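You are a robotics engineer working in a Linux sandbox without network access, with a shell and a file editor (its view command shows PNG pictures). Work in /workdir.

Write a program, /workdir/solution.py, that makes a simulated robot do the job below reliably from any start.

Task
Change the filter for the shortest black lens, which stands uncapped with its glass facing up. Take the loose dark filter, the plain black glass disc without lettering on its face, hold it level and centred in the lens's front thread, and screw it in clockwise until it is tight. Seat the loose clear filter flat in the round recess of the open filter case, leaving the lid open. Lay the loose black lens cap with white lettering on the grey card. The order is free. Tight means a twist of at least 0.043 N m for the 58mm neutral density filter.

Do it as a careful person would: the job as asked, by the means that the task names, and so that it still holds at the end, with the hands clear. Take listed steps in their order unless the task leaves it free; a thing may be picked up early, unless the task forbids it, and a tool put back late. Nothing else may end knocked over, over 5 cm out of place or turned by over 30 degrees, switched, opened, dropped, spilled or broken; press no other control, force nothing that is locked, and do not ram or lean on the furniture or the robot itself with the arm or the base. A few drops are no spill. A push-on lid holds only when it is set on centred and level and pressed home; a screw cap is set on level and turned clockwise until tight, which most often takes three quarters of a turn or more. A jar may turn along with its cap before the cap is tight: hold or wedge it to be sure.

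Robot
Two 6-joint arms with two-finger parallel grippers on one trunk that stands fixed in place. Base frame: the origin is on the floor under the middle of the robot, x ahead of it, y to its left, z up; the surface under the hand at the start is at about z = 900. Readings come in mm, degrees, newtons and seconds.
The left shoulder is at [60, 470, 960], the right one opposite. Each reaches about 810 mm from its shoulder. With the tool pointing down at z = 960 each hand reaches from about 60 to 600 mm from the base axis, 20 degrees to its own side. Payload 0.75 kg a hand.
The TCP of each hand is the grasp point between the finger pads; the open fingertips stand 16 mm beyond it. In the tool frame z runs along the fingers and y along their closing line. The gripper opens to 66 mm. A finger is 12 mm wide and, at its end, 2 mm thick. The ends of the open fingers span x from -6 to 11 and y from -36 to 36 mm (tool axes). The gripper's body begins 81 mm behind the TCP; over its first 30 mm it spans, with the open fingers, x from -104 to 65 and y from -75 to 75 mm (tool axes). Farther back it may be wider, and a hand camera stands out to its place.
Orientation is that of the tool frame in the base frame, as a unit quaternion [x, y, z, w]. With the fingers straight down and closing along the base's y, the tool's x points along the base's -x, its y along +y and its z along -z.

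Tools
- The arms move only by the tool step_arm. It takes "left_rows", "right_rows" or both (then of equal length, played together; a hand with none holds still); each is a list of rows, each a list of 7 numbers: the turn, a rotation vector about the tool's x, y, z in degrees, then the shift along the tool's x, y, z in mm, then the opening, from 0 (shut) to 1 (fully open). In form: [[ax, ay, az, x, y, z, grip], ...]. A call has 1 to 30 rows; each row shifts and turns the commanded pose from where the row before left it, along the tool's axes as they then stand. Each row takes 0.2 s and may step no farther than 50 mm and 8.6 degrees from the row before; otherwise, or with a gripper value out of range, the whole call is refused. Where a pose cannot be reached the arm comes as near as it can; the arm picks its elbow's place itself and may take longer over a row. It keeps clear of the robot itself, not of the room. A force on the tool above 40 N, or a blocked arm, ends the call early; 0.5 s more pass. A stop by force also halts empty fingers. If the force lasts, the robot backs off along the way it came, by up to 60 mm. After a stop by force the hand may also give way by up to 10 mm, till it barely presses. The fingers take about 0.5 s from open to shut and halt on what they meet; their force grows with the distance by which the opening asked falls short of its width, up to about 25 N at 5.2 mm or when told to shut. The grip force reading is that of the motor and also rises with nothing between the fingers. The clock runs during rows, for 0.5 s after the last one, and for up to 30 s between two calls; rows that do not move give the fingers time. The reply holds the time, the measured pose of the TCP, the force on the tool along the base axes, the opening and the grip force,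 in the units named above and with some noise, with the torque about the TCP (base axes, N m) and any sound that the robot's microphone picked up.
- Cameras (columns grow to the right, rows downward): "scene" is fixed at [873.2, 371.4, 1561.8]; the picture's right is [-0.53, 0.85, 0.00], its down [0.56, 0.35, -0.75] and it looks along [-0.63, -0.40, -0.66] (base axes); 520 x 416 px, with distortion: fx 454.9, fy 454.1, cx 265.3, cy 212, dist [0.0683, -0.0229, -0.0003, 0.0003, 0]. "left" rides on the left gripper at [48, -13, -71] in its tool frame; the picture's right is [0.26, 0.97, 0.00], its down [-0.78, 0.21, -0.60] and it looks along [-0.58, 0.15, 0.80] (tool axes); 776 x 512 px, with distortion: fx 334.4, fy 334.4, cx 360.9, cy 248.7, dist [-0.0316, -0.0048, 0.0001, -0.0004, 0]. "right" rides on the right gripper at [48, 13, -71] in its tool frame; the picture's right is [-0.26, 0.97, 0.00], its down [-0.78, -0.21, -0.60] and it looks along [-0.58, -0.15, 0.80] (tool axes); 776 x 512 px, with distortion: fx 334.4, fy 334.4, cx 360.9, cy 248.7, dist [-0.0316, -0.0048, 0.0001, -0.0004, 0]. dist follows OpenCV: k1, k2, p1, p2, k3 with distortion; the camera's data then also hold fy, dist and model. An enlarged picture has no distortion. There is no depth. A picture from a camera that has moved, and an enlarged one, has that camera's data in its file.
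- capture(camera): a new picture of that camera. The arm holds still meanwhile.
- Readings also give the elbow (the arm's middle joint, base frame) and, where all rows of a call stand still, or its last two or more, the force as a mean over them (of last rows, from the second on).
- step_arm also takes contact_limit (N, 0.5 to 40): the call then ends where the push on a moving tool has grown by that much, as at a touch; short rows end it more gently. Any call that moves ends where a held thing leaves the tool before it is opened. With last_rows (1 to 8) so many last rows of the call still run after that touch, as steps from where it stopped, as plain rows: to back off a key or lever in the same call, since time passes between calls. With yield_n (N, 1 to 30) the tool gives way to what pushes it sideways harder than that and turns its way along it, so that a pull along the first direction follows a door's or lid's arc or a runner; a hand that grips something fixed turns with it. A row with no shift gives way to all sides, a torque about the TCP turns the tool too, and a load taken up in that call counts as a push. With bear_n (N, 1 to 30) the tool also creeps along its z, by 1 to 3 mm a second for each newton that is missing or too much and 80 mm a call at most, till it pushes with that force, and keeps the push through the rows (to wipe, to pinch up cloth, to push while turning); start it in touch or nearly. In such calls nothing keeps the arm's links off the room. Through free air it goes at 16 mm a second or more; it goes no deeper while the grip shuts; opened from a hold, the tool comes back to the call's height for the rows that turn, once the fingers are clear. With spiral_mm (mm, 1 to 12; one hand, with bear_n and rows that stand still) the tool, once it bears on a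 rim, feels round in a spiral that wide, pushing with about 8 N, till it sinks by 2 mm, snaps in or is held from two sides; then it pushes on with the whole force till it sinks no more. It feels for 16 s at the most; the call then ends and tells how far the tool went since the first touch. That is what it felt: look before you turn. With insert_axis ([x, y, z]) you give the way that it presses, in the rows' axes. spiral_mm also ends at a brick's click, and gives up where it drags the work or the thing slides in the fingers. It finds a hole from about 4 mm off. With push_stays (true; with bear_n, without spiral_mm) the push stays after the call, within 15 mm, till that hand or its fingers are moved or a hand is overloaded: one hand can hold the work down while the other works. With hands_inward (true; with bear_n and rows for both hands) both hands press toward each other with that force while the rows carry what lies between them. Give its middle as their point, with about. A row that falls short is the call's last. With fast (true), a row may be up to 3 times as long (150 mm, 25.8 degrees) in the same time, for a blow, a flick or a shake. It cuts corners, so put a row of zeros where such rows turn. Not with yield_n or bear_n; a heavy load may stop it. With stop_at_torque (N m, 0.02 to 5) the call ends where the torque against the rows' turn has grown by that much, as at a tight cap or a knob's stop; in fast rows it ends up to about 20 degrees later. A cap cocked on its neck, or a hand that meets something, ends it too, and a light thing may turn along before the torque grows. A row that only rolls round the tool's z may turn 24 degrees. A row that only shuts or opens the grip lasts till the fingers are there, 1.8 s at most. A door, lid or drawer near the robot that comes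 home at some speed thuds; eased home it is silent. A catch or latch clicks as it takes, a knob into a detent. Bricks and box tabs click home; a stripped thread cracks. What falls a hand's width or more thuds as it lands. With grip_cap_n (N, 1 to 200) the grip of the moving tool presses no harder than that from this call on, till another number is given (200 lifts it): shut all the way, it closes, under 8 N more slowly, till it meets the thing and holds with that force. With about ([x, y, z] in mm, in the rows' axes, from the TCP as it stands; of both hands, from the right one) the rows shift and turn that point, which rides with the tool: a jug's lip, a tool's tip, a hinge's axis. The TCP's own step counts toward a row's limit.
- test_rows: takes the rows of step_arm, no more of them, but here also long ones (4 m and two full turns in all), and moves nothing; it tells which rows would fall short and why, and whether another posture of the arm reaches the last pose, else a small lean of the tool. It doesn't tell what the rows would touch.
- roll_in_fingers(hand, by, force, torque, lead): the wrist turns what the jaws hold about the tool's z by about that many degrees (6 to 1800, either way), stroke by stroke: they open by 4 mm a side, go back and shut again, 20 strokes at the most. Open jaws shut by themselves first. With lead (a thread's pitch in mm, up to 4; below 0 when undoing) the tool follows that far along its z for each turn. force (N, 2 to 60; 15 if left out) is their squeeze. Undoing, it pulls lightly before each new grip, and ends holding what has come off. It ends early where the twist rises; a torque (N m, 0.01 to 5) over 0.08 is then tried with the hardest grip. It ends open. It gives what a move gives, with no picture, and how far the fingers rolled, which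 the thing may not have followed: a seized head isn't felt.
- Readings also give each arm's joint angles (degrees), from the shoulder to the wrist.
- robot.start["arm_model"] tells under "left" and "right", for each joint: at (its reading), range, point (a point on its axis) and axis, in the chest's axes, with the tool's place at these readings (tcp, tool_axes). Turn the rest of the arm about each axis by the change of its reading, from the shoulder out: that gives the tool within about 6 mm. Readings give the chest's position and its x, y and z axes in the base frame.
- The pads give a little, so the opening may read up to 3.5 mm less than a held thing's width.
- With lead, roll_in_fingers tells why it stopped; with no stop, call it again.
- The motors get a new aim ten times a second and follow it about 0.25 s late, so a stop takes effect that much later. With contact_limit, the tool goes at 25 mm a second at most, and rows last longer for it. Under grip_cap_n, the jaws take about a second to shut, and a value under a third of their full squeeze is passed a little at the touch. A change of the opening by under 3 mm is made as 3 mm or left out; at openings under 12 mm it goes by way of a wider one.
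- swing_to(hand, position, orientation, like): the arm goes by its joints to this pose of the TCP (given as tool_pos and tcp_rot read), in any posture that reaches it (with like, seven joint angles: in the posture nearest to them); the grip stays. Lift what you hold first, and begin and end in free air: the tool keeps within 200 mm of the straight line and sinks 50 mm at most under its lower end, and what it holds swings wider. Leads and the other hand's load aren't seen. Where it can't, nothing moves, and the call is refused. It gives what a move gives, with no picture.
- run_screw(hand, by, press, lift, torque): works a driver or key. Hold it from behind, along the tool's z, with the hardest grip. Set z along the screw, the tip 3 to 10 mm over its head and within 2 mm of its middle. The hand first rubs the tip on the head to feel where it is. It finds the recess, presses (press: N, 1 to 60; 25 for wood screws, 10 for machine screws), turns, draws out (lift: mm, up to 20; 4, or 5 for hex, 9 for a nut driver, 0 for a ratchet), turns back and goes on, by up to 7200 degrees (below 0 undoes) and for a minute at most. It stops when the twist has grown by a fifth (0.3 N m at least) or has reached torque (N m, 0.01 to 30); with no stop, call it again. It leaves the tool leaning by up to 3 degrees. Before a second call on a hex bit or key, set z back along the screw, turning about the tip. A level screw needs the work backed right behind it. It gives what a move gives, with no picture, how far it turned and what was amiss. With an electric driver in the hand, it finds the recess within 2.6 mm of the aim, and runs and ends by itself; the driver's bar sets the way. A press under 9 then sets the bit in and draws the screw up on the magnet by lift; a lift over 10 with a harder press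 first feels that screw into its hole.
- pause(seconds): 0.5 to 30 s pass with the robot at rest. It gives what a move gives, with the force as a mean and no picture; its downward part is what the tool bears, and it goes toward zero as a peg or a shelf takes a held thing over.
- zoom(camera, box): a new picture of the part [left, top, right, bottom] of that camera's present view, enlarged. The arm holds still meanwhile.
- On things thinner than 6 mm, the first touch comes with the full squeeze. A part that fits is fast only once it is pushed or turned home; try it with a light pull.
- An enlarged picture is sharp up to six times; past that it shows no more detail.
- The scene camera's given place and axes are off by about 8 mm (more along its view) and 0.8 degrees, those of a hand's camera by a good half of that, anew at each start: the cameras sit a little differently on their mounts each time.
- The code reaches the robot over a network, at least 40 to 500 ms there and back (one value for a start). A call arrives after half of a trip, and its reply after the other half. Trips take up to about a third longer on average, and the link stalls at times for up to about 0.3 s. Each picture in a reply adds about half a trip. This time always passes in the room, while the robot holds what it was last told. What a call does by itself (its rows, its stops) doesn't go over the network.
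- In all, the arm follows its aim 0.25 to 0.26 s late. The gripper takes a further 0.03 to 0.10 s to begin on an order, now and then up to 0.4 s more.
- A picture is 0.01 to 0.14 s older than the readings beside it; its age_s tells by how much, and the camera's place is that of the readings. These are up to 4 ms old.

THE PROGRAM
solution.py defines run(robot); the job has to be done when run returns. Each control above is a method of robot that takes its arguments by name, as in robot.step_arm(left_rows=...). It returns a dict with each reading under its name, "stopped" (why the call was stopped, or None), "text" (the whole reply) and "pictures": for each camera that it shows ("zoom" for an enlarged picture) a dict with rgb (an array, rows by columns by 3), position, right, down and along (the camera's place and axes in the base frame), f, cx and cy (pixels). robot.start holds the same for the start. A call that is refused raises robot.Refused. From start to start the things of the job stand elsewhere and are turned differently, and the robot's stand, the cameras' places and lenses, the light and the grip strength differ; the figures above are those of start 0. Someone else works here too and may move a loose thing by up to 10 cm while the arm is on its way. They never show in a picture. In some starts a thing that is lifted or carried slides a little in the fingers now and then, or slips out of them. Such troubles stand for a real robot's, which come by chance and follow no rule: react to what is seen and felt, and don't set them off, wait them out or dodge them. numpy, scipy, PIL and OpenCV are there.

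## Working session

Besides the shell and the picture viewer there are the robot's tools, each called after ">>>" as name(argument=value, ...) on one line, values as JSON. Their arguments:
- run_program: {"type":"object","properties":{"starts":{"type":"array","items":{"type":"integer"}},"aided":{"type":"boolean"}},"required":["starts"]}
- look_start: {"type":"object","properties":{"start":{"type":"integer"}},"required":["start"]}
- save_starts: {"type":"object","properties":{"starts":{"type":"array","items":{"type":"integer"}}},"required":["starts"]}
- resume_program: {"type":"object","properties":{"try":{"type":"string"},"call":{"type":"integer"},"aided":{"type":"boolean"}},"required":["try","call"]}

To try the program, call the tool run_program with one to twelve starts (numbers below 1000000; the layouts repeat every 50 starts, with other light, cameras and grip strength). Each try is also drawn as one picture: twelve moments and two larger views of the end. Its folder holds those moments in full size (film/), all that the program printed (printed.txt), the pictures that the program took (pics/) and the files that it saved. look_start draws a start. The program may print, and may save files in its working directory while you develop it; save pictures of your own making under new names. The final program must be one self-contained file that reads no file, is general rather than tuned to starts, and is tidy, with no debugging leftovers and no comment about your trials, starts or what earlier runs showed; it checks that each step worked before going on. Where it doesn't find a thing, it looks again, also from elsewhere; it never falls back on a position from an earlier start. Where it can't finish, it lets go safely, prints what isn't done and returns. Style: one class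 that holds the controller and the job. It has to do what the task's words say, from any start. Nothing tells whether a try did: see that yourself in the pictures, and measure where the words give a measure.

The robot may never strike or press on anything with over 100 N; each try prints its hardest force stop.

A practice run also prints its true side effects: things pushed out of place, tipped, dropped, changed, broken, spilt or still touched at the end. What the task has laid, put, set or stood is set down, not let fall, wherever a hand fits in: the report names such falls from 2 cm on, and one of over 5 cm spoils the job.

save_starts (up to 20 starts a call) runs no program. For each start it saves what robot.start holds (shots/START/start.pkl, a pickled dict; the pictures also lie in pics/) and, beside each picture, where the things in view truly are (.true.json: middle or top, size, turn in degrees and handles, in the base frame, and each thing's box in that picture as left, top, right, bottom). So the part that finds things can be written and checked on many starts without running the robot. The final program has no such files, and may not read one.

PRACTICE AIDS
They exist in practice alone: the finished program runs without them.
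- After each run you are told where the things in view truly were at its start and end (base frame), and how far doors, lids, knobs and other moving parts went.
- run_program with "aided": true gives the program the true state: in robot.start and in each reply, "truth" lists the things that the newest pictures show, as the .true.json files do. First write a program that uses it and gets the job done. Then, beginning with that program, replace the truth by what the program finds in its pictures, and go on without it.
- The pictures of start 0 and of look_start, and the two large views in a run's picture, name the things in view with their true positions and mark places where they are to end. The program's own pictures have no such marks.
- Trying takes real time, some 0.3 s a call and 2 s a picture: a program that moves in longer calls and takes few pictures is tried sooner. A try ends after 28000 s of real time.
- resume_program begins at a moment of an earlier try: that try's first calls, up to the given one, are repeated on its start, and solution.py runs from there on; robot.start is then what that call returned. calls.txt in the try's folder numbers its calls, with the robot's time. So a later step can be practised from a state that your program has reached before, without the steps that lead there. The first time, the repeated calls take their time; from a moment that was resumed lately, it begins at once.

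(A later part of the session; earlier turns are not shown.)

```bash
cd /workdir; sed -n 420,670p dev/p3.py
```

```text
                return

    def recover(self):
        """Lay what a hand still holds on the table, go up with open fingers, and look for what has fallen."""
        for arm in self.arms:
            if arm.held and self.holds(arm):
                spot, way = self.origins[arm.held.name], [(arm, arm.held.lean)]
                try:
                    self.set_down(arm, spot if spot[2] < TABLE + 1.5 else self.bare_spot(arm.held.name, way, way)[0])
                except RuntimeError:
                    if self.holds(arm):
                        self.lower(arm)
            lost, arm.held = arm.held, None
            if arm.grip < 1:
                if self.gap(arm) < 50:
                    self.rise(arm)
                self.rest(arm)
                self.release(arm)
            self.rise(arm)
            if lost:
                self.places[lost.name] = placed(on_table(tips(arm)[0]))
                self.locate(arm, lost.name)

    # ------------------------------------------------------------------------ the cap and the case

    def calibrate_arms(self):
        for arm in self.arms:
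            if not arm.calibrated:
                self.survey(arm)

    def lay_cap(self):
        """Lay the cap on the middle of the card, till it is seen to lie wholly on it."""
        top = self.visit("card")[1] + UP * RIMS["card"].height
        for _ in range(4):
            arm, _ = self.fetch("cap", self.ways("cap", top))
            self.set_down(arm, top)
            top = self.locate(arm, "card") + UP * RIMS["card"].height
            offset = (self.locate(arm, "cap") - top) @ turn([0, 0, self.places["card"].yaw])
            if (np.abs(offset[:2]) < RIMS["card"].half - 32).all():
                return
        raise RuntimeError("the cap doesn't lie wholly on the card")

    def measure_case(self, arm, spot, least):
        """The middle of the recess's floor, and the picture that shows it."""
        fit = self.measure(arm, RIMS["case"], spot, turn([0, 0, self.places["case"].yaw]), 5, least, tilt=0.5, rise=1.0)
        return fit.spot + RECESS, fit.pic

    def inspect_case(self, arm, spot):
        """How far the clear filter lies off the middle of the recess, from each of two sides that it is seen from."""
        offsets = []
        for swing in (60, -60):
            self.travel(arm, spot, attitude(bearing(arm, spot) + swing))
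            floor, pic = self.measure_case(arm, spot, 0.5)
            foot = find_glass(pic, *camera_pose(arm, arm.q), "clear", floor, 0.0)
            if foot is not None:
                offsets.append(foot - floor)
        return offsets

    def set_in_case(self, arm, spot, axes, allowance):
        """Set the held filter into the recess, allowing for how far it is apt to land off its aim."""
        self.carry(arm, spot + UP * 13, axes, 1.2, pace=10.0)
        floor, pic = self.measure_case(arm, spot, 0.4)
        tip, facing = tips(arm)
        foot = find_glass(pic, *camera_pose(arm, arm.q), "clear", tip + facing @ arm.held.foot - UP, 3.0, fallen=False)
        if foot is None:
            raise RuntimeError("the clear filter has shifted in the fingers")
        arm.held.foot = (foot - tip) @ facing
        self.carry(arm, floor - allowance + UP * 5, axes, 0.8, upright=2.0)
        self.carry(arm, floor - allowance + UP * max(1.4, 4.0 - arm.held.foot[2]), axes, 0.4, upright=2.0)
        self.release(arm)

    def seat_clear(self):
        """Set the clear filter into the case, and again till it is seen to lie in the middle of the recess."""
        spot = self.visit("case")[1]
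        takers = self.ways("clear", spot + RECESS, "case")
        arm, lean = takers[0]
        allowance = 0.3 * heading(bearing(arm, spot))
        for times_set in range(6):
            offsets = self.inspect_case(arm, spot) if self.taken("clear") else []
            offset = np.mean(offsets or [np.zeros(3)], 0)
            if times_set and offsets and np.linalg.norm(offset) < PLAY:
                return
            if not offsets:
                arm, lean = self.fetch("clear", takers)
            slope = 0.1 * offset / max(np.linalg.norm(offset), 6)      # off the middle, it rides on the recess's edge
            axes = self.way_in(arm, "clear", spot + RECESS, lean, "case", UP - slope)
            if axes is None:
                raise RuntimeError("there is no way into the case")
            self.travel(arm, spot, axes)
            if offsets:
                allowance += np.clip(0.5 * offset, -0.6, 0.6) * bool(times_set)
                self.reach(arm, spot + UP * 28, axes, within=2.0, pace=15.0)
                floor = self.measure_case(arm, spot, 0.4)[0]
                self.grasp(arm, "clear", floor + offset + UP * (0.7 + 25 * np.linalg.norm(slope)), axes, lean)
            self.set_in_case(arm, spot, axes, allowance)
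        raise RuntimeError("the clear filter doesn't sink into the recess")

    # ----------------------------------------------------------------------------------- the lens

    def hover_over_lens(self, arm, way=1):
        """Go just above the lens, the wrist wound up for a stroke clockwise (way 1) or back; tells that attitude."""
        mouth, ahead = self.lens + MOUTH, bearing(arm, self.lens)
        q = joints_for(arm, *leaning(arm, mouth, attitude(ahead), STRETCH))
        axes = attitude(ahead + way * STROKE / 2 + arm.spin * q[5])
        self.rise(arm, MOUTH[2] + HOVER + 4)
        self.reach(arm, mouth + UP * (HOVER + 2), axes, within=2.0, pace=10.0, upright=2.0)
        return axes

    def measure_lens(self, arm, bare=False):
        """Measure where the lens stands, and its height if the dark filter hides no part of it; tells the picture."""
        slack, least, doubt = (4, 0.7, 1.0) if bare else (6, 0.36, 0.02)
        self.lens_seen_by = None
        fit = self.measure(arm, RIMS["lens"], self.lens, np.eye(3), slack, least, tilt=doubt, rise=doubt)
        self.lens, self.lens_seen_by = fit.spot, arm
        self.places["lens"].spot = on_table(self.lens)
        return fit.pic

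    def inspect_dark(self, arm):
        """From the lens's mouth to the foot of the dark filter; None if that isn't on the lens."""
        pic = self.measure_lens(arm)
        foot = find_glass(pic, *camera_pose(arm, arm.q), "dark", self.lens + MOUTH - UP, 2.5)
        return None if foot is None else foot - self.lens - MOUTH

    def grip_dark(self, arm, offset, axes):
        self.reach(arm, self.lens + MOUTH + np.append(offset[:2], 2.7), axes, within=0.9, pace=3.0, upright=1.0)
        self.shut(arm)

    def stroke_over(self, arm):
        """Whether the roll was stopped, or the fingertips have sunk so near the rim that they might turn the lens."""
        return arm.aim is None or (tips(arm)[0] - self.lens - MOUTH)[2] < 0.9

    def run_in(self, arm):
        """Turn the gripped filter by a stroke, and let go; a lens that stands far off is slid nearer by its filter."""
        self.rest(arm, PUSH)
        for part in [min(STROKE, THREAD - self.screwed) / 5] * 5:
            if self.stroke_over(arm):
                break
            self.screwed += self.roll(arm, part, 11.5, stop_at_torque=0.06)
        self.rest(arm)
        excess = distance(arm, self.lens) - EASY_REACH
        offset = self.inspect_dark(arm) if excess > 8 and self.screwed > 150 and not self.slid else None
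        if offset is not None and offset[2] < -0.4:
            self.slid = True
            tip, axes = tips(arm)
            self.reach(arm, tip - min(excess, 30) * heading(bearing(arm, tip)), axes, within=2.5, pace=4.0)
            self.rest(arm, PUSH)
            self.rest(arm)
            self.lens[:2] += (tips(arm)[0] - tip)[:2]
        self.release(arm)

    def tighten(self, arm):
        """Turn the gripped filter bit by bit, and let go; tells whether it has stood the twist that counts as tight.

        The steps get short as the twist rises, since the lens then turns along.
        """
        twists, tight = [], False
        for step in range(int(STROKE / 10)):
            if step % 6 == 0:
                self.rest(arm, PUSH + np.clip((self.screwed - THREAD - 40) / 150, 0, 0.6), roll=0.5)
            self.screwed += self.roll(arm, 10 if twists and twists[-1] < 0.6 * TIGHT else 4, 4.0)
            if self.stroke_over(arm):
                break
            twists.append(self.twist(arm))
            tight = sum(twists[-4:]) > 4 * TIGHT
            if tight:
                break
        self.rest(arm, roll=0.6)
        self.release(arm)
        return tight

    def set_on_lens(self, arm):
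        """Set the held filter level and centred on the lens's thread, and give it its first stroke."""
        axes, self.screwed = self.hover_over_lens(arm), 0.0
        self.check_hold(arm, self.measure_lens(arm))
        self.carry(arm, self.lens + MOUTH + UP * 7, axes, 1.2, upright=2.0)
        self.carry(arm, self.lens + MOUTH + UP * 1.5, axes, 0.7, upright=2.4)
        arm.held = None
        self.run_in(arm)

    def take_off_lens(self, arm, offset):
        """Undo a filter that hasn't caught the thread as it should, and keep it in the hand."""
        for left in np.arange(1.1 * min(self.screwed, THREAD + 60), 0, -STROKE):
            self.grip_dark(arm, offset, self.hover_over_lens(arm, -1))
            self.rest(arm, PUSH)
            self.roll(arm, -min(left, STROKE), 11.5)
            self.rest(arm)
            self.release(arm)
        self.grip_dark(arm, offset, self.hover_over_lens(arm))
        tip, axes = tips(arm)
        arm.held = SimpleNamespace(name="dark", lean=0, foot=UP * (tip - self.lens - MOUTH), frame=axes.T)

    def screw_in_dark(self):
        """Screw the dark filter in, looking after each stroke, till it feels tight and is seen to have sunk."""
        arm, tight = self.lens_seen_by, False
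        if arm:
            self.travel(arm, self.lens, attitude(bearing(arm, self.lens)))
        else:
            arm, spot = self.visit("lens")
            self.lens[:2] = spot[:2]
        for _ in range(16):
            axes = self.hover_over_lens(arm)
            offset = self.inspect_dark(arm) if self.taken("dark") else None
            felt_tight, tight = tight, False
            if offset is None:
                self.measure_lens(arm, bare=True)
                self.fetch("dark", [(arm, 0)])
                self.travel(arm, self.lens, attitude(bearing(arm, self.lens)))
                self.set_on_lens(arm)
            elif np.linalg.norm(offset[:2]) > 1.2 or (offset[2] > -0.8 and (felt_tight or self.screwed > 2 * THREAD)):
                self.take_off_lens(arm, offset)
                self.set_on_lens(arm)
            elif felt_tight:
                return
            elif self.screwed < THREAD - 50:
                self.grip_dark(arm, offset, axes)
                self.run_in(arm)
            else:
                self.grip_dark(arm, offset, axes)
                tight = self.tighten(arm)
        raise RuntimeError("the dark filter doesn't get tight")

    # ------------------------------------------------------------------------------------ the job

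    def clear_away(self):
        for arm in self.arms:
            self.park(arm)

    def run(self):
        """Do the steps of the job, each with several attempts, and print what is left undone."""
        self.look_at_scene(self.robot.start["pictures"]["scene"], ("lens", "case", "card"))
        for task, step in (("calibrate the arms", self.calibrate_arms), ("lay the cap on the card", self.lay_cap),
                           ("seat the clear filter in the case", self.seat_clear),
                           ("screw in the dark filter", self.screw_in_dark), ("take the hands away", self.clear_away)):
            for _ in range(8):
                try:
                    self.recover()
                    step()
                    break
                except (RuntimeError, ValueError, self.robot.Refused) as setback:
                    print(f"Trying to {task}: {setback}")
            else:
                print(f"Not done: {task}")


def run(robot):
    FilterChange(robot).run()
```

```bash
cd /workdir; cat dev/p2.py; sed -n 1,110p dev/p1.py
```

```text
# --------------------------------------------------------------------------------------------- arms

def new_arm(name, start):
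    """What is known of an arm: its model, its errors so far, and what its camera has seen."""
    model = start["arm_model"][name]
    chest = np.array(start["chest position"])
    axis = np.array(model["axis"])[JOINTS]
    tool, camera = Rotation.from_quat(start[name + "_tcp_rot"]).as_matrix(), picture(start["pictures"][name])
    return SimpleNamespace(
        name=name, at=np.array(model["at"])[JOINTS], range=np.array(model["range"])[JOINTS],
        point=np.array(model["point"])[JOINTS] + chest, axis=unit(axis), tcp=model["tcp"] + chest,
        axes=Rotation.from_matrix(np.transpose(model["tool_axes"])).as_matrix(),
        spin=np.sign(axis[5] @ model["tool_axes"][2]),
        camera=camera, eye=(camera.eye - start[name + "_tool_pos"]) @ tool, gaze=tool.T @ camera.axes,
        errors=np.zeros(len(ERROR_SIZES)), fingers=None, calibrated=False, parked=False,
        q=None, aim=None, trim=np.zeros((2, 6)), grip=1.0, held=None)


def forward(arm, q):
    """Position and axes of the tool by the bare model, and their derivatives by the joints."""
    spins = turn(((q - arm.at)[..., None] * arm.axis).reshape(-1, 3)).reshape(q.shape + (3, 3))
    shift, axes, points, lines = np.zeros(q.shape[:-1] + (3,)), np.eye(3), [], []
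    for i, point in enumerate(arm.point):
        points.append(shift + axes @ point)
        axes = axes @ spins[..., i, :, :]
        lines.append(axes @ arm.axis[i])
        shift = points[-1] - axes @ point
    position, lines = shift + axes @ arm.tcp, np.array(lines)
    slopes = np.concatenate([np.radians(np.cross(lines, position - np.array(points))), lines], -1)
    return position, axes @ arm.axes, slopes.T


def refine(arm, q, position, axes):
    """Joint angles near q that agree with a pose as it is read, which is finer than they are."""
    now, facing, slopes = forward(arm, q)
    off = np.append(position - now, turned(axes @ facing.T))
    return q + np.linalg.solve(slopes.T @ slopes + np.eye(6), slopes.T @ off)


def tool_pose(arm, q, errors=None):
    """Where the tool truly is at these joint readings."""
    errors = arm.errors if errors is None else errors
    position, axes, _ = forward(arm, q + errors[:6])
    base = turn(errors[6:9])
    return (position - arm.point[1]) @ base.T + arm.point[1] + errors[9:12], base @ axes


def camera_mount(arm, errors=None):
    """Place and axes of a hand's camera in its tool frame."""
    errors = arm.errors if errors is None else errors
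    return arm.eye + errors[12:15], turn(errors[15:18]) @ arm.gaze


def camera_pose(arm, q, errors=None):
    """Where a hand's camera truly is at these joint readings."""
    position, axes = tool_pose(arm, q, errors)
    eye, gaze = camera_mount(arm, errors)
    return position + axes @ eye, axes @ gaze


def joints_for(arm, position, axes, near=None, spare=STRETCH / 2):
    """The joint readings at which the tool truly has this pose, or None if that leaves less reach to spare."""
    base = turn(arm.errors[6:9])
    position, axes = (position - arm.point[1] - arm.errors[9:12]) @ base + arm.point[1], base.T @ axes
    links = np.linalg.norm(np.diff([arm.point[1], arm.point[2], arm.point[4], arm.tcp], axis=0), axis=1)
    if np.linalg.norm(position - links[2] * axes[:, 2] - arm.point[1]) > links[0] + links[1] - spare:
        return None
    q = arm.at if near is None else near + arm.errors[:6]
    for _ in range(40):
        now, turned_to, slopes = forward(arm, q)
        step = np.linalg.lstsq(slopes, np.append(position - now, turned(axes @ turned_to.T)), rcond=None)[0]
        q = q + step / max(1.0, np.abs(step[:5]).max() / 12)
        if np.abs(step).max() < 1e-3:
            q = (q - arm.errors[:6] + 180) % 360 - 180
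            limits = np.ptp(arm.range, axis=1) / 2 - min(spare, STRETCH)
            return q if (np.abs(q - arm.range.mean(1)) < limits).all() else None
    return None


def bearing(arm, spot):
    """The heading from an arm's shoulder to a spot."""
    return np.degrees(np.arctan2(spot[1] - arm.point[1, 1], spot[0] - arm.point[1, 0]))


def distance(arm, spot):
    """The level distance from an arm's shoulder to a spot."""
    return np.linalg.norm((spot - arm.point[1])[:2])


def tips(arm):
    """The point between the fingertips, and the tool's axes."""
    position, axes = tool_pose(arm, arm.q)
    return position + TIP * axes[:, 2], axes


def leaning(arm, tip, axes, spare):
    """The tool's pose with the fingertips at a point, leaning outward as far as the arm's reach needs."""
    for lean in np.arange(0, 45, 0.5):
        tilted = turn(-lean * heading(bearing(arm, tip) + 90)) @ axes
        if joints_for(arm, tip - TIP * tilted[:, 2], tilted, spare=spare) is not None:
            return tip - TIP * tilted[:, 2], tilted
    raise RuntimeError("a place is out of reach")


def gripping(name, spot, axes):
    """The point between the fingertips when they hold a disc that has its foot at a spot."""
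    along, over = GRIPS[name]
    return spot + UP * over - along * axes[:, 0]


def on_plane(eye, axes, point):
    """The place on the table of what a camera sees at a point."""
    ray = axes @ point
    return on_table(eye + ray * (TABLE - eye[2]) / ray[2])


def calibrate(arm, seen):
    """Estimate the errors of an arm's readings and of its camera's mount from what it has seen."""
    q, centres = np.array([s.q for s in seen]), np.array([s.fit.centre for s in seen])
    frames = np.array([s.fit.axes for s in seen])
    weights = np.array([np.linalg.cholesky(np.linalg.inv(s.fit.cover + FLOOR)).T for s in seen])

    def misses(x, marks, scale):
        errors, spots = x[:18], np.column_stack([x[18:].reshape(-1, 2), np.full(marks.max() + 1, TABLE)])
        eyes, axes = camera_pose(arm, q, errors)
        up = np.degrees(np.einsum("ni,nij->nj", axes[:, 2], frames))
        off = np.column_stack([np.einsum("ni,nij->nj", spots[marks] - eyes, axes) - centres, -up[:, 1], up[:, 0]])
        parts = [scale * soften(np.einsum("nij,nj->ni", weights, off).ravel() / scale), errors / ERROR_SIZES]
        if arm.fingers:
            ends, directions = arm.fingers
            eye, gaze = camera_mount(arm, errors)
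            planes = unit(np.cross(ends[:, 0] - eye, ends[:, 1] - ends[:, 0]))
            parts.append((directions @ gaze.T * planes).sum(1) / 0.003)
        return np.concatenate(parts)

    for jump, scale in ((70.0, 20.0), (70.0, 4.0), (5.0, 2.0)):
        spots, marks, latest = [], [], {}
        for s in seen:
            spot = on_plane(*camera_pose(arm, s.q), s.fit.centre)[:2]
            if s.name not in latest or np.linalg.norm(spot - spots[latest[s.name]]) > jump:
                latest[s.name] = len(spots)
                spots.append(spot)
            marks.append(latest[s.name])
        fit = least_squares(misses, np.append(arm.errors, spots), args=(np.array(marks), scale),
                            method="lm", x_scale="jac", max_nfev=600, ftol=1e-4)
        arm.errors = fit.x[:18]
    arm.calibrated = True


def straight_path(arm, position, axes, pace):
    """Joint angles along a smooth, straight way to a true pose, and the way each joint turns there."""
    goal = joints_for(arm, position, axes)
    start, facing = tool_pose(arm, arm.q)
    bend = np.arccos(min(facing[:, 2] @ axes[:, 2], 1))
    swing = np.degrees(np.cross(facing[:, 2], axes[:, 2])) / np.sinc(bend / np.pi)
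    roll = turned((turn(swing) @ facing).T @ axes)[2]
    roll += 360 * round((arm.spin * (goal[5] - arm.q[5]) - roll) / 360)
    count = int(1.5 * max(np.linalg.norm(position - start) / pace, np.degrees(bend) / 4, abs(roll) / 8)) + 1
    shares = 0.5 - 0.5 * np.cos(np.linspace(0, np.pi, count + 1))
    path = [arm.q]
    for share in shares[1:-1]:
        q = joints_for(arm, start + share * (position - start),
                       turn(share * swing) @ facing @ turn([0, 0, share * roll]), path[-1])
        path.append(arm.q + share * (goal - arm.q) if q is None else q)
    path = np.array(path + [goal])
    rates = np.diff(path, axis=0) / np.diff(shares)[:, None]
    return path, (np.sign(rates) * (np.abs(rates) > STILL))[[0, *range(count)]]


def lead(arm, q, ways=0):
    """By how much the command has to lead the joints at q, against gravity and against friction on their ways."""
    radius = np.linalg.norm((forward(arm, q)[0] - arm.point[1])[..., :2], axis=-1)
    lag = LAG + arm.trim + radius[..., None, None] * LAG_PER_MM
    return lag.mean(-2) + ways * np.diff(lag, axis=-2)[..., 0, :] / 2


def learn_lead(arm, ways):
    """Trim the lead by how far the last move has left the tool from its goal."""
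    slopes = forward(arm, arm.q)[2] * np.repeat([1, 3], 3)[:, None]
    short = arm.aim - lead(arm, arm.q, ways) - arm.q
    short = np.linalg.solve(slopes.T @ slopes + 2 * np.eye(6), slopes.T @ slopes @ short)
    gain = np.where(ways == [[-1], [1]], 0.45, 0.2)
    arm.trim = np.clip(arm.trim + gain * np.clip(short, -0.5, 0.5), -0.7, 0.7)


def rows_between(start, end):
    """Rows, without the opening, that take the command from one pose to another."""
    spin, shift = turned(start[1].T @ end[1]), (end[0] - start[0]) @ start[1]
    count = int(max(np.linalg.norm(spin) / 8.5, np.linalg.norm(shift) / 48)) + 1
    return [np.append(spin, shift @ turn(spin * i / count)) / count for i in range(count)]
"""Change a lens filter with two soft arms.

Each arm first calibrates itself against the things on the table, since its readings are some
degrees off. From then on it measures every part close up, beside its own fingertips, just before
it acts on it, and looks again afterwards. Lengths are in mm and angles in degrees.
"""
from types import SimpleNamespace

import cv2
import numpy as np
from scipy.optimize import least_squares
from scipy.spatial.transform import Rotation

TABLE = 900.0
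UP = np.array([0.0, 0.0, 1.0])
JOINTS = [0, 1, 3, 4, 5, 6]                  # the readings list one joint that doesn't move
SIDE = {"left": 1, "right": -1}
ZONE = np.array([[225.0, -520.0], [720.0, 560.0]])      # the part of the table that is searched
MIDDLE = np.stack(np.broadcast_arrays(*np.ogrid[200:561:10, -320:321:10], TABLE), -1)      # where both hands reach
TIP = 15.6                                   # from the TCP to the fingertips
STRETCH = 3.0                                # what is left of an arm's reach, and of a joint's range
# Usual errors of an arm: its joints' zeros, the turn and shift of its base, those of its camera.
ERROR_SIZES = np.array([1.0, 1.0, 1.0, 3.0, 3.0, 3.0, 0.3, 0.3, 0.3, 5.0, 5.0, 5.0, 4.0, 4.0, 4.0, 0.4, 0.4, 0.4])
FLOOR = np.diag([0.15, 0.15, 0.15, 0.3, 0.3]) ** 2      # what no sighting is better than
# By how much the command has to lead each joint as it turns backward and forward, and per mm of the arm's reach.
LAG = np.array([[-0.16, -0.05, -0.85, -0.15, -0.3, -0.3], [0.16, 1.0, 0.15, 0.15, 0.3, 0.3]])
LAG_PER_MM = np.outer([-0.005, -0.0026], [0, 1, 0, 0, 0, 0])
PRESS = np.array([0, 1.25, 0.45, 0, 0, 0])   # the further lead with which the tool pushes straight down
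GAMMA = 1.6                                  # from a pixel's value to its light
STILL = np.array([0.03, 0.04, 0.06, 0.07, 0.07, 0.3])      # a joint this near its goal is left alone

CRUISE = 105.0                               # the fingertips' height over the table between places
BERTH = 75.0                                 # a disc that falls this far from the lens's axis misses it
HOVER = 18.0                                 # their height over a thing that is being measured
# A held disc's foot: along the tool's x (the dark one is to spin on its axis), and under the fingertips.
GRIPS = {"dark": (0.3, 3.3), "clear": (3.5, 2.9), "cap": (4.5, 3.0)}
SQUEEZE = 22.0                               # N
SLID = 1.3                                   # the fingers close by this much on a disc that is about to leave them
LEANS = range(0, 41, 4)
LOOKOUTS = [(260, 160, 0), (270, 350, 0), (420, 150, -20), (380, 260, -110), (400, 160, 110)]      # x, y, yaw
# Calibration views: which of two things, yaw from the arm's bearing, lean, distance short of it, height.
VIEWS = [(0, 0, 0, 0, 105), (0, 120, 0, 10, 105), (0, -120, 0, 10, 105), (0, 0, 15, 0, 105), (0, -30, 0, 50, 170),
         (1, -70, 0, 0, 105), (1, 70, 0, 30, 105)]
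BULK = {"dark": (31, 7), "clear": (31, 7), "cap": (31, 8), "lens": (41, 64), "case": (52, 7), "card": (78, 2)}
RECESS = np.array([0.0, 0.0, 3.0])           # from the case's foot to the floor of its recess
PLAY = 0.72                                  # farther off the middle, a filter rests on the recess's edge
MOUTH = np.array([0.0, 0.0, 63.0])           # from the lens's foot to its thread
STROKE = 330.0                               # what the wrist can roll in one go
THREAD = 700.0                               # how far the dark filter runs freely; it sinks 1.5 mm on the way
TIGHT = 0.125                                # N m: twice the 0.043 asked for, and the wrist's own friction
PUSH = 1.3                                   # holds the lens fast on the table; more would slide the filter up
EASY_REACH = 520.0                           # farther from its shoulder, an upright hand keeps its height badly


# ---------------------------------------------------------------------------------------- geometry

def unit(v):
    return v / np.linalg.norm(v, axis=-1, keepdims=True)


def turn(vector):
    """Rotation matrix of a rotation vector."""
    return Rotation.from_rotvec(np.asarray(vector, float), degrees=True).as_matrix()


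def turned(matrix):
    """Rotation vector of a rotation matrix."""
    return Rotation.from_matrix(matrix).as_rotvec(degrees=True)


def heading(yaw):
    return np.array([np.cos(np.radians(yaw)), np.sin(np.radians(yaw)), 0.0])


def attitude(yaw, lean=0.0):
    """Tool axes with the fingers down, leaning about their closing line toward the heading yaw."""
    return turn([0, 0, yaw]) @ turn([0, -lean, 0]) @ np.diag([-1.0, 1.0, -1.0])


def on_table(xy, height=0.0):
    return np.array([xy[0], xy[1], TABLE + height])


def placed(spot, frame=np.eye(3)):
    """Where a thing lies and how it is turned; a slant too small to be told from none is left out."""
    slant = np.degrees(np.cross(UP, frame[:, 2]))
    return SimpleNamespace(spot=spot, yaw=np.degrees(np.arctan2(frame[1, 0], frame[0, 0])),
                           slant=turn(slant * (np.linalg.norm(slant) > 3)))


def way_round(start, end, obstacle):
    """The corners by which the way between two spots keeps clear of an obstacle, unless it begins or ends there."""
    ahead, aside = (end - start)[:2], (obstacle - start)[:2]
    share = aside @ ahead / (ahead @ ahead + 1)
    off = share * ahead - aside
    if np.linalg.norm(off) < BERTH and 0 < share < 1 and min(np.linalg.norm(aside), np.linalg.norm(ahead - aside)) > 30:
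        return [obstacle[:2] + 1.25 * BERTH * unit(off + 1e-6)]
    return []


def solid(profile, half=(0.0, 0.0)):
    """A stack of (radius, height) rings, or of rectangles if half their sides are given."""
    profile = np.array(profile, float)
    rings = [profile[:1]] + [np.linspace(a, b, int(abs(b[1] - a[1]) / 2.6) + 2)[1:]
                             for a, b in zip(profile, profile[1:])]
    return SimpleNamespace(rings=np.vstack(rings), half=np.array(half),
                           radius=profile[:, 0].max() + np.hypot(*half), height=profile[:, 1].max())


# Seen from above, a wall mirrors the table and only the top rim shows; seen aslant, the whole body does.
```

```bash
cd /workdir; sed -n 110,435p dev/p1.py
```

```text
# Seen from above, a wall mirrors the table and only the top rim shows; seen aslant, the whole body does.
RIMS = {
    "clear": solid([(30.0, 7.0)]),
    "dark": solid([(30.0, 7.0)]),
    "cap": solid([(30.15, 3.0), (30.15, 7.0), (29.1, 8.0)]),
    "lens": solid([(34.66, 60.6), (33.1, 63.0)]),
    "case": solid([(0.0, 3.0)], half=(33.5, 37.0)),
    "card": solid([(0.0, 2.0)], half=(65.0, 50.0)),
}
BODIES = {
    "dark": solid([(29.0, 0.0), (30.0, 2.0), (30.0, 7.0)]),
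    "lens": solid([(33.0, 0.0), (33.4, 14.0), (36.5, 25.0), (36.5, 54.3), (34.7, 60.5), (33.1, 63.0)]),
}
# The edge of a filter's glass: its radius as it appears, its height, and whether the ring is the lighter side.
GLASS = {"dark": (26.3, 5.0, 1), "clear": (26.4, 5.0, -1)}
# The three straight edges that outline the end of the open finger on the tool's +y side.
FINGER_EDGES = np.array([[[0.04, 33.0, 15.60], [6.82, 33.0, 15.54]],
                         [[-2.12, 33.19, 13.61], [-9.20, 35.13, -6.39]],
                         [[8.68, 36.57, 13.53], [11.10, 41.71, 1.53]]])
FINGER = np.array([(x, y, TIP - back) for back in range(0, 96, 6)
                   for x in (-2 - 0.35 * back, 9 + 0.2 * back) for y in (33, 36 + 0.43 * back)])
HAND = np.vstack([FINGER, FINGER * [1, -1, 1], [(64, y, -58) for y in range(-36, 37, 18)],
                  [(x, y, -81) for x in range(-104, 66, 24) for y in range(-75, 76, 25)]])


# ---------------------------------------------------------------------------------------- pictures

def picture(raw):
    """A picture with its camera's data; wood is bright in "warm" even where it lies in shadow."""
    rgb = cv2.GaussianBlur(raw["rgb"].astype(np.float32), (0, 0), 0.6)
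    axes = np.array([raw["right"], raw["down"], raw["along"]]).T
    return SimpleNamespace(
        eye=np.array(raw["position"], float), axes=Rotation.from_matrix(axes).as_matrix(),
        f=np.array([raw["f"], raw.get("fy", raw["f"])]), c=np.array([raw["cx"], raw["cy"]]),
        k=np.array(raw.get("dist", [0.0, 0.0])), size=np.array(rgb.shape[1::-1]),
        grey=rgb @ np.float32([0.5, 0.4, 0.1]), warm=np.maximum(rgb @ np.float32([1.9, 0.0, -1.62]), 0) + 10,
        yellow=(rgb[..., 0] - rgb[..., 2]) / (rgb[..., 0] + rgb[..., 2] + 30))


def pixels(pic, points):
    """Pixels of points given in the camera's frame."""
    x = np.clip(points[..., :2] / np.maximum(points[..., 2:], 1.0), -1.6, 1.6)
    r2 = (x ** 2).sum(-1, keepdims=True)
    return x * (1 + pic.k[0] * r2 + pic.k[1] * r2 ** 2) * pic.f + pic.c


def rays(pic, uv):
    """Rays through pixels, in the camera's frame."""
    x = bent = (uv - pic.c) / pic.f
    for _ in range(6):
        r2 = (x ** 2).sum(-1, keepdims=True)
        x = bent / (1 + pic.k[0] * r2 + pic.k[1] * r2 ** 2)
    return np.concatenate([x, np.ones_like(x[..., :1])], -1)


def sample(image, uv):
    """Values at a two-dimensional array of pixels; NaN outside the image."""
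    uv = uv.astype(np.float32)
    return cv2.remap(image, uv[..., 0], uv[..., 1], cv2.INTER_LINEAR, borderValue=np.nan)


def hide_fingers(pic, eye, axes):
    """Blank the open fingers in the picture of a camera that sits at eye in the tool frame."""
    for side in (1, -1):
        hull = cv2.convexHull(pixels(pic, (FINGER[:48] * [1, side, 1] - eye) @ axes).astype(np.int32))
        for image in (pic.grey, pic.warm, pic.yellow):
            cv2.fillConvexPoly(image, hull, np.nan)


def edge_marks(pic, points, along, outward):
    """Pixel, direction and outward normal of edge points given in the camera's frame."""
    uv = pixels(pic, points)
    tangent = unit(pixels(pic, points + 0.1 * along) - uv + 1e-9)
    normal = tangent[:, ::-1] * [1, -1]
    flip = np.sign(((pixels(pic, points + 0.1 * outward) - uv) * normal).sum(1))
    return uv, tangent, normal * flip[:, None]


def find_edges(image, marks, reach):
    """The strongest step from dark to light within reach pixels of each mark."""
    uv, tangent, normal = marks
    reach = round(reach)
    steps = np.arange(-reach - 4, reach + 4.1, 0.5)
    line = uv[:, None] + normal[:, None] * steps[:, None]
    values = np.mean([sample(image, line + k * tangent[:, None]) for k in (-1.2, 0, 1.2)], 0)
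    log = np.log(values + 25)
    rise = np.nan_to_num(log[:, 8:] - log[:, :-8])[:, 4:-4]
    best = rise.argmax(1) + 8
    light = np.take_along_axis(values, best[:, None] + np.arange(-7, 8), 1) ** GAMMA
    low = np.minimum.accumulate(light[:, ::-1], 1)[:, ::-1]
    share = (low - low[:, :1]) / (low[:, -1:] - low[:, :1] + 1e-6)
    place = steps[best] + 3.75 - 0.5 * share.sum(1)
    return uv + normal * place[:, None], (rise.max(1) > 0.3) & np.isfinite(place)


def miss(shape, centre, axes, directions):
    """By how much rays from the camera pass outside the outline of a shape."""
    eye, d = -centre @ axes, directions @ axes
    xy = eye[:2] + ((shape.rings[:, 1] - eye[2]) / d[:, 2:])[..., None] * d[:, None, :2]
    over = np.abs(xy) - shape.half
    return (np.hypot(*np.maximum(over, 0).T).T + np.minimum(over.max(-1), 0) - shape.rings[:, 0]).min(1)


def outline(pic, shape, centre, axes, count=96):
    """Marks along the outline of a shape that stands at centre, in the camera's frame."""
    angle = (np.arange(count) + 0.5) * 2 * np.pi / count
    out = np.stack([np.cos(angle), np.sin(angle), 0 * angle], 1)
    base = 0 * out
    if shape.half.any():
        base = out / np.abs(out).max(1, keepdims=True)
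        out = np.trunc(base * 1.000001)
        base = base * np.append(shape.half, 0)
    rings = base[:, None] + out[:, None] * shape.rings[:, :1] + UP * shape.rings[:, 1:]
    rings = centre + rings @ axes.T
    outermost = np.abs(miss(shape, centre, axes, rings.reshape(-1, 3))).reshape(count, -1).argmin(1)
    return edge_marks(pic, rings[np.arange(count), outermost], np.cross(UP, out) @ axes.T, out @ axes.T)


def fit_outline(pic, shape, centre, axes, slack, tilt=4.0, rise=100.0):
    """Fit a shape to its outline, from a guess that is good to slack mm, tilt degrees and rise mm of height.

    Returns its pose in the camera's frame, the share of the outline that was seen, and the
    covariance of the position and the tilt.
    """
    scale = np.linalg.norm(centre + axes[:, 2] * shape.height) / pic.f[0]
    reach, x = max(slack / scale, 3.0), np.zeros(6)
    stiff = 2 / np.array([100, 100, rise, tilt, tilt, 10])
    for reach in np.append(np.geomspace(reach, 3.0, int(np.log(reach / 3) / 0.7 + 1.5)), 3.0):
        marks = outline(pic, shape, centre + axes @ x[:3], axes @ turn(x[3:]))
        (uv, found), (other, also) = [find_edges(image, marks, reach) for image in (pic.warm, pic.grey)]
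        uv, found = np.where(found[:, None], uv, other), found | also
        if found.sum() < 20:
            return None
        seen, noise = rays(pic, uv[found]), max(0.25 * reach * scale, 0.12)

        def misses(y):
            return miss(shape, centre + axes @ y[:3], axes @ turn(y[3:]), seen) / noise

        fit = least_squares(lambda y: np.append(soften(misses(y)), stiff * y), x,
                            method="lm", max_nfev=60, xtol=1e-4, ftol=1e-4)
        x = fit.x
    good = np.abs(misses(x)) < 1.6
    rows, centre = fit.jac[:-6][good], centre + axes @ x[:3]
    rows[:, :3] = rows[:, :3] @ axes.T
    cover = np.linalg.inv(rows.T @ rows * 0.6 + np.diag([0.01, 0.01, 0.01, 0.003, 0.003, 0.01]))[:5, :5]
    cover[:3, :3] += np.outer(centre, centre) * (0.001 + 0.3 * scale / shape.radius) ** 2
    return SimpleNamespace(centre=centre, axes=axes @ turn(x[3:]), share=good.sum() / len(found), cover=cover)


def soften(residuals):
    """Residuals whose squares add up to the Cauchy loss, so that stray ones count little."""
    return np.sign(residuals) * np.sqrt(np.log1p(residuals ** 2))


def find_glass(pic, eye, axes, name, spot, rise, fallen=True):
    """The foot of a filter that lies near a spot and up to rise mm higher or lower, by the edge of its glass, or None.

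    If no sharp edge is near, a rough one is sought farther off, where a fallen filter would lie askew.
    """
    radius, height, sign = GLASS[name]
    log, out = np.log(pic.grey + 15), np.array([heading(a) for a in range(0, 360, 5)])
    ray = spot + UP * height - eye

    def search(middle, span, step, depths, width):
        across = np.arange(-span, span + 0.01, step)
        shifts = np.stack(np.meshgrid(across, across, depths), -1).reshape(-1, 3)
        feet = middle + shifts @ [[1, 0, 0], [0, 1, 0], ray / ray[2]]
        inner, outer = [sample(log, pixels(pic, (feet[:, None] + UP * height + r * out - eye) @ axes))
                        for r in (radius - width / 2, radius + width / 2)]
        votes = np.clip(np.nan_to_num(2 * sign * (outer - inner)), -0.4, 1).mean(1)
        return feet[votes > votes.max() - 0.01].mean(0), votes.max()

    foot, _ = search(spot, 6.0, 0.25, np.unique([-0.7 * rise, 0, 0.7 * rise]), 0.9)
    foot, vote = search(foot, 0.6, 0.1, np.arange(-rise, rise + 0.01, 0.1) + (spot - foot)[2], 0.9)
    if vote > 0.5:
        return foot
    foot, vote = search(spot, 28.0, 0.7, [0], 1.8)
    return foot if fallen and vote > 0.6 and np.linalg.norm(foot - spot) > 2 else None


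def propose(pic, eye, axes, far):
    """Rough places (shape's name, xy, yaw) of what looks like a thing of the job from this pose."""
    cell = 2.0
    low, high = np.maximum(ZONE[0] - 70, eye[:2] - far), np.minimum(ZONE[1] + 70, eye[:2] + far)
    grid = np.stack(np.meshgrid(*[np.arange(a, b, cell) for a, b in zip(low, high)]), -1)
    uv = pixels(pic, (np.dstack([grid, np.full(grid.shape[:2], TABLE)]) - eye) @ axes)
    log, yellow = np.log(sample(pic.grey, uv) + 25), sample(pic.yellow, uv)
    darkest = cv2.erode(np.nan_to_num(log, nan=9.0), cv2.getStructuringElement(cv2.MORPH_ELLIPSE, (5, 5)))
    log = np.nan_to_num(log)
    spots = grid[::2, ::2]
    usable = (log[::2, ::2] > 0) & ((spots > ZONE[0]) & (spots < ZONE[1])).all(-1)
    usable &= np.linalg.norm(spots - eye[:2], axis=-1) < far - 60
    if not usable.any():
        return []
    ways = np.array([heading(a)[:2] for a in range(0, 360, 15)])
    proposals = []

    def peaks(score, least):
        score = score * usable
        for _ in range(4):
            i = np.unravel_index(score.argmax(), score.shape)
            if score[i] < least:
                break
            yield i
            score = score * (np.linalg.norm(spots - spots[i], axis=-1) > 40)

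    def step(light, dark):
        return np.clip(sample(log, (light - low) / cell) - sample(darkest, (dark - low) / cell), 0, 0.7) / 0.7

    for name, rings in (("dark", [(30, 4)]), ("case", [(31, 4)]), ("lens", [(35, 60)]),
                        ("lens", [(33, 0), (37, 25), (37, 54), (33, 63)])):
        radius, height = np.array(rings, float).T
        grow = (eye[2] - TABLE) / (eye[2] - TABLE - height)
        offset = spots[usable] - eye[:2]
        ring = ((offset @ ways.T)[..., None] * grow + radius * grow).argmax(-1)
        rim = eye[:2] + grow[ring, None] * (offset[:, None] + radius[ring, None] * ways)
        if name == "case":
            votes = np.minimum(step(rim - 7 * ways, rim + 2 * ways), step(rim - 18 * ways, rim + 2 * ways))
        else:
            votes = step(rim + 6 * ways, rim - 2 * ways)
        score = np.zeros(usable.shape, np.float32)
        score[usable] = np.nan_to_num(votes).mean(1)
        for i in peaks(cv2.blur(score, (3, 3)) * 0.5 + score * 0.5, 0.6):
            around = np.nan_to_num(sample(log, (spots[i] + 42 * ways[None] - low) / cell))[0]
            yaw = np.angle(around @ (ways @ [1, 1j]) ** 4, deg=True) / 4
            proposals += [(name, spots[i], yaw + extra) for extra in ((0, 90) if name == "case" else (0,))]

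    wood = np.nan_to_num(yellow) > 0.5 * np.nanpercentile(yellow, 85)
    plain = ~wood & (log > np.percentile(log[wood], 50) - 0.85) if wood.any() else wood
    box = np.stack(np.meshgrid(*[np.arange(-100.0, 101, 2 * cell)] * 2), -1)
    scores = []
    for yaw in range(0, 180, 15):
        out = (np.abs(box @ turn([0, 0, yaw])[:2, :2]) - RIMS["card"].half).max(-1)
        shares = [cv2.filter2D(mask[::2, ::2].astype(np.float32), -1, part / part.sum(), borderType=cv2.BORDER_CONSTANT)
                  for mask, part in ((plain, (out < -3) & (out > -20)), (wood, (out > 3) & (out < 15)))]
        scores.append(shares[0] * shares[1])
    return proposals + [("card", spots[i], 15.0 * np.argmax(scores, 0)[i]) for i in peaks(np.max(scores, 0), 0.4)]


def face_of(pic, fit):
    """Which of the three discs this is, by its face; None if it is none of them or can't be told."""
    xy = np.stack(np.meshgrid(*[np.arange(-38.0, 38.1, 0.5)] * 2), -1)
    uv = pixels(pic, fit.centre + np.dstack([xy, np.full(xy.shape[:2], 6.0)]) @ fit.axes.T)
    grey, yellow, radius = sample(pic.grey, uv), sample(pic.yellow, uv), np.linalg.norm(xy, axis=-1)
    inside, around = radius < 20, (radius > 35) & np.isfinite(grey)
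    if np.isnan(grey[inside]).any() or not around.any():
        return None
    ground = np.percentile(grey[around], 70)
    bright = np.mean(grey[inside] > 0.55 * ground)
    if bright > 0.35:
        return "clear" if bright > 0.75 and np.median(yellow[inside]) > 0.6 * np.median(yellow[around]) else None
    grey = cv2.GaussianBlur(np.nan_to_num(grey), (0, 0), 1.2)
    strokes = cv2.morphologyEx(grey, cv2.MORPH_TOPHAT, np.ones((19, 19))) / ground
    strokes = cv2.blur(strokes, (7, 7))
    along = np.arange(-15.0, 15.1)[:, None]
    lines = np.array([along * heading(a)[:2] + side * heading(a + 90)[:2]
                      for a in range(0, 180, 6) for side in range(-4, 5, 2)])
    lettering = np.percentile(sample(strokes, 2 * lines + 76), 20, axis=1).max()
    return "cap" if lettering > 0.06 else "dark" if lettering < 0.04 else None


def detect(pic, eye, axes, far, doubt):
    """The things of the job in a picture taken from a pose that is known to doubt degrees."""
    found = {}
    for kind, xy, yaw in propose(pic, eye, axes, far):
        centre = (on_table(xy) - eye) @ axes
        distance = np.linalg.norm(centre)
        steep = eye[2] - TABLE > 0.75 * distance
        for shape in [BODIES.get(kind, RIMS[kind])] + [RIMS[kind]] * bool(steep and kind in BODIES):
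            fit = fit_outline(pic, shape, centre, axes.T @ turn([0, 0, yaw]), 14 if kind == "card" else 8, doubt + 1)
            if fit is None or fit.share < (0.6 if kind == "card" else 0.68):
                continue
            if abs((eye + axes @ fit.centre)[2] - TABLE) > 6 + distance * (0.03 + 0.02 * doubt):
                continue
            name = face_of(pic, fit) if kind == "dark" else kind
            if name and (name not in found or fit.share > found[name].share):
                found[name] = fit
    return found


def find_fallen(pic, eye, axes, name, spot, others):
    """A disc near a spot that lies on or against other things, so that less of its rim shows, or None."""
    fits = [fit_outline(pic, RIMS[name], (on_table(xy, 4) - eye) @ axes, axes.T, 3, 8)
            for kind, xy, _ in propose(pic, eye, axes, 280) if kind == "dark" and np.linalg.norm(xy - spot[:2]) < 90]
    fits = [fit for fit in fits if fit and fit.share > 0.55 and abs((eye + axes @ fit.centre)[2] - TABLE - 4) < 6.5
            and all(np.linalg.norm((axes @ (fit.centre - other.centre))[:2]) > 5 for other in others.values())
            and face_of(pic, fit) in (name, None)]
    return max(fits, key=lambda fit: fit.share, default=None)


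def fit_fingers(pic, eye, axes, slack):
    """Edges of the open fingertips, as pairs (edge's ends in the tool frame, rays), or None.

    The camera is guessed to sit at eye with these axes in the tool frame, to within slack mm.
    """
    edges = np.vstack([FINGER_EDGES, FINGER_EDGES * [1, -1, 1]])
    ends = np.repeat(edges, 12, 0)
    along = ends[:, 1] - ends[:, 0]
    points = ends[:, 0] + along * np.tile(np.linspace(0, 1, 12), 6)[:, None]
    outward = points - np.array([1.0, 0.0, 8.0]) - [0, 34, 0] * np.sign(points)

    def marks(x):
        at, to = eye + x[:3], turn(x[3:]) @ axes
        return edge_marks(pic, (points - at) @ to, unit(along) @ to, unit(outward) @ to)

    def misses(x):
        planes = unit(np.cross(ends[found, 0] - eye - x[:3], along[found]))
        return (seen @ (turn(x[3:]) @ axes).T * planes).sum(1) * pic.f[0]

    x = np.zeros(6)
    uv, tangent, normal = marks(x)
    span = np.arange(-1, 1.001, 0.02) * slack * pic.f[0] / 100
    shifts = np.stack(np.meshgrid(span, span), -1).reshape(-1, 1, 2)
    log = np.log(pic.grey + 25)
    outer, inner = [sample(log, uv + shifts + side * normal) for side in (5, -5)]
    votes = np.clip(np.nan_to_num(outer - inner), -0.7, 0.7)
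    uv = uv + np.repeat([shifts[half.mean(1).argmax(), 0] for half in np.hsplit(votes, 2)], 36, 0)
    for reach in (12, 6, 3):
        uv, found = find_edges(pic.grey, (uv, tangent, normal), reach)
        if found.sum() < 66:
            return None
        seen = unit(rays(pic, uv[found]))
        x = least_squares(lambda y: np.append(soften(misses(y) * 4 / reach), y[3:]), x, method="lm").x
        uv, tangent, normal = marks(x)
    good = np.abs(misses(x)) < 1.2
    return (ends[found][good], seen[good]) if good.sum() >= 62 else None
```

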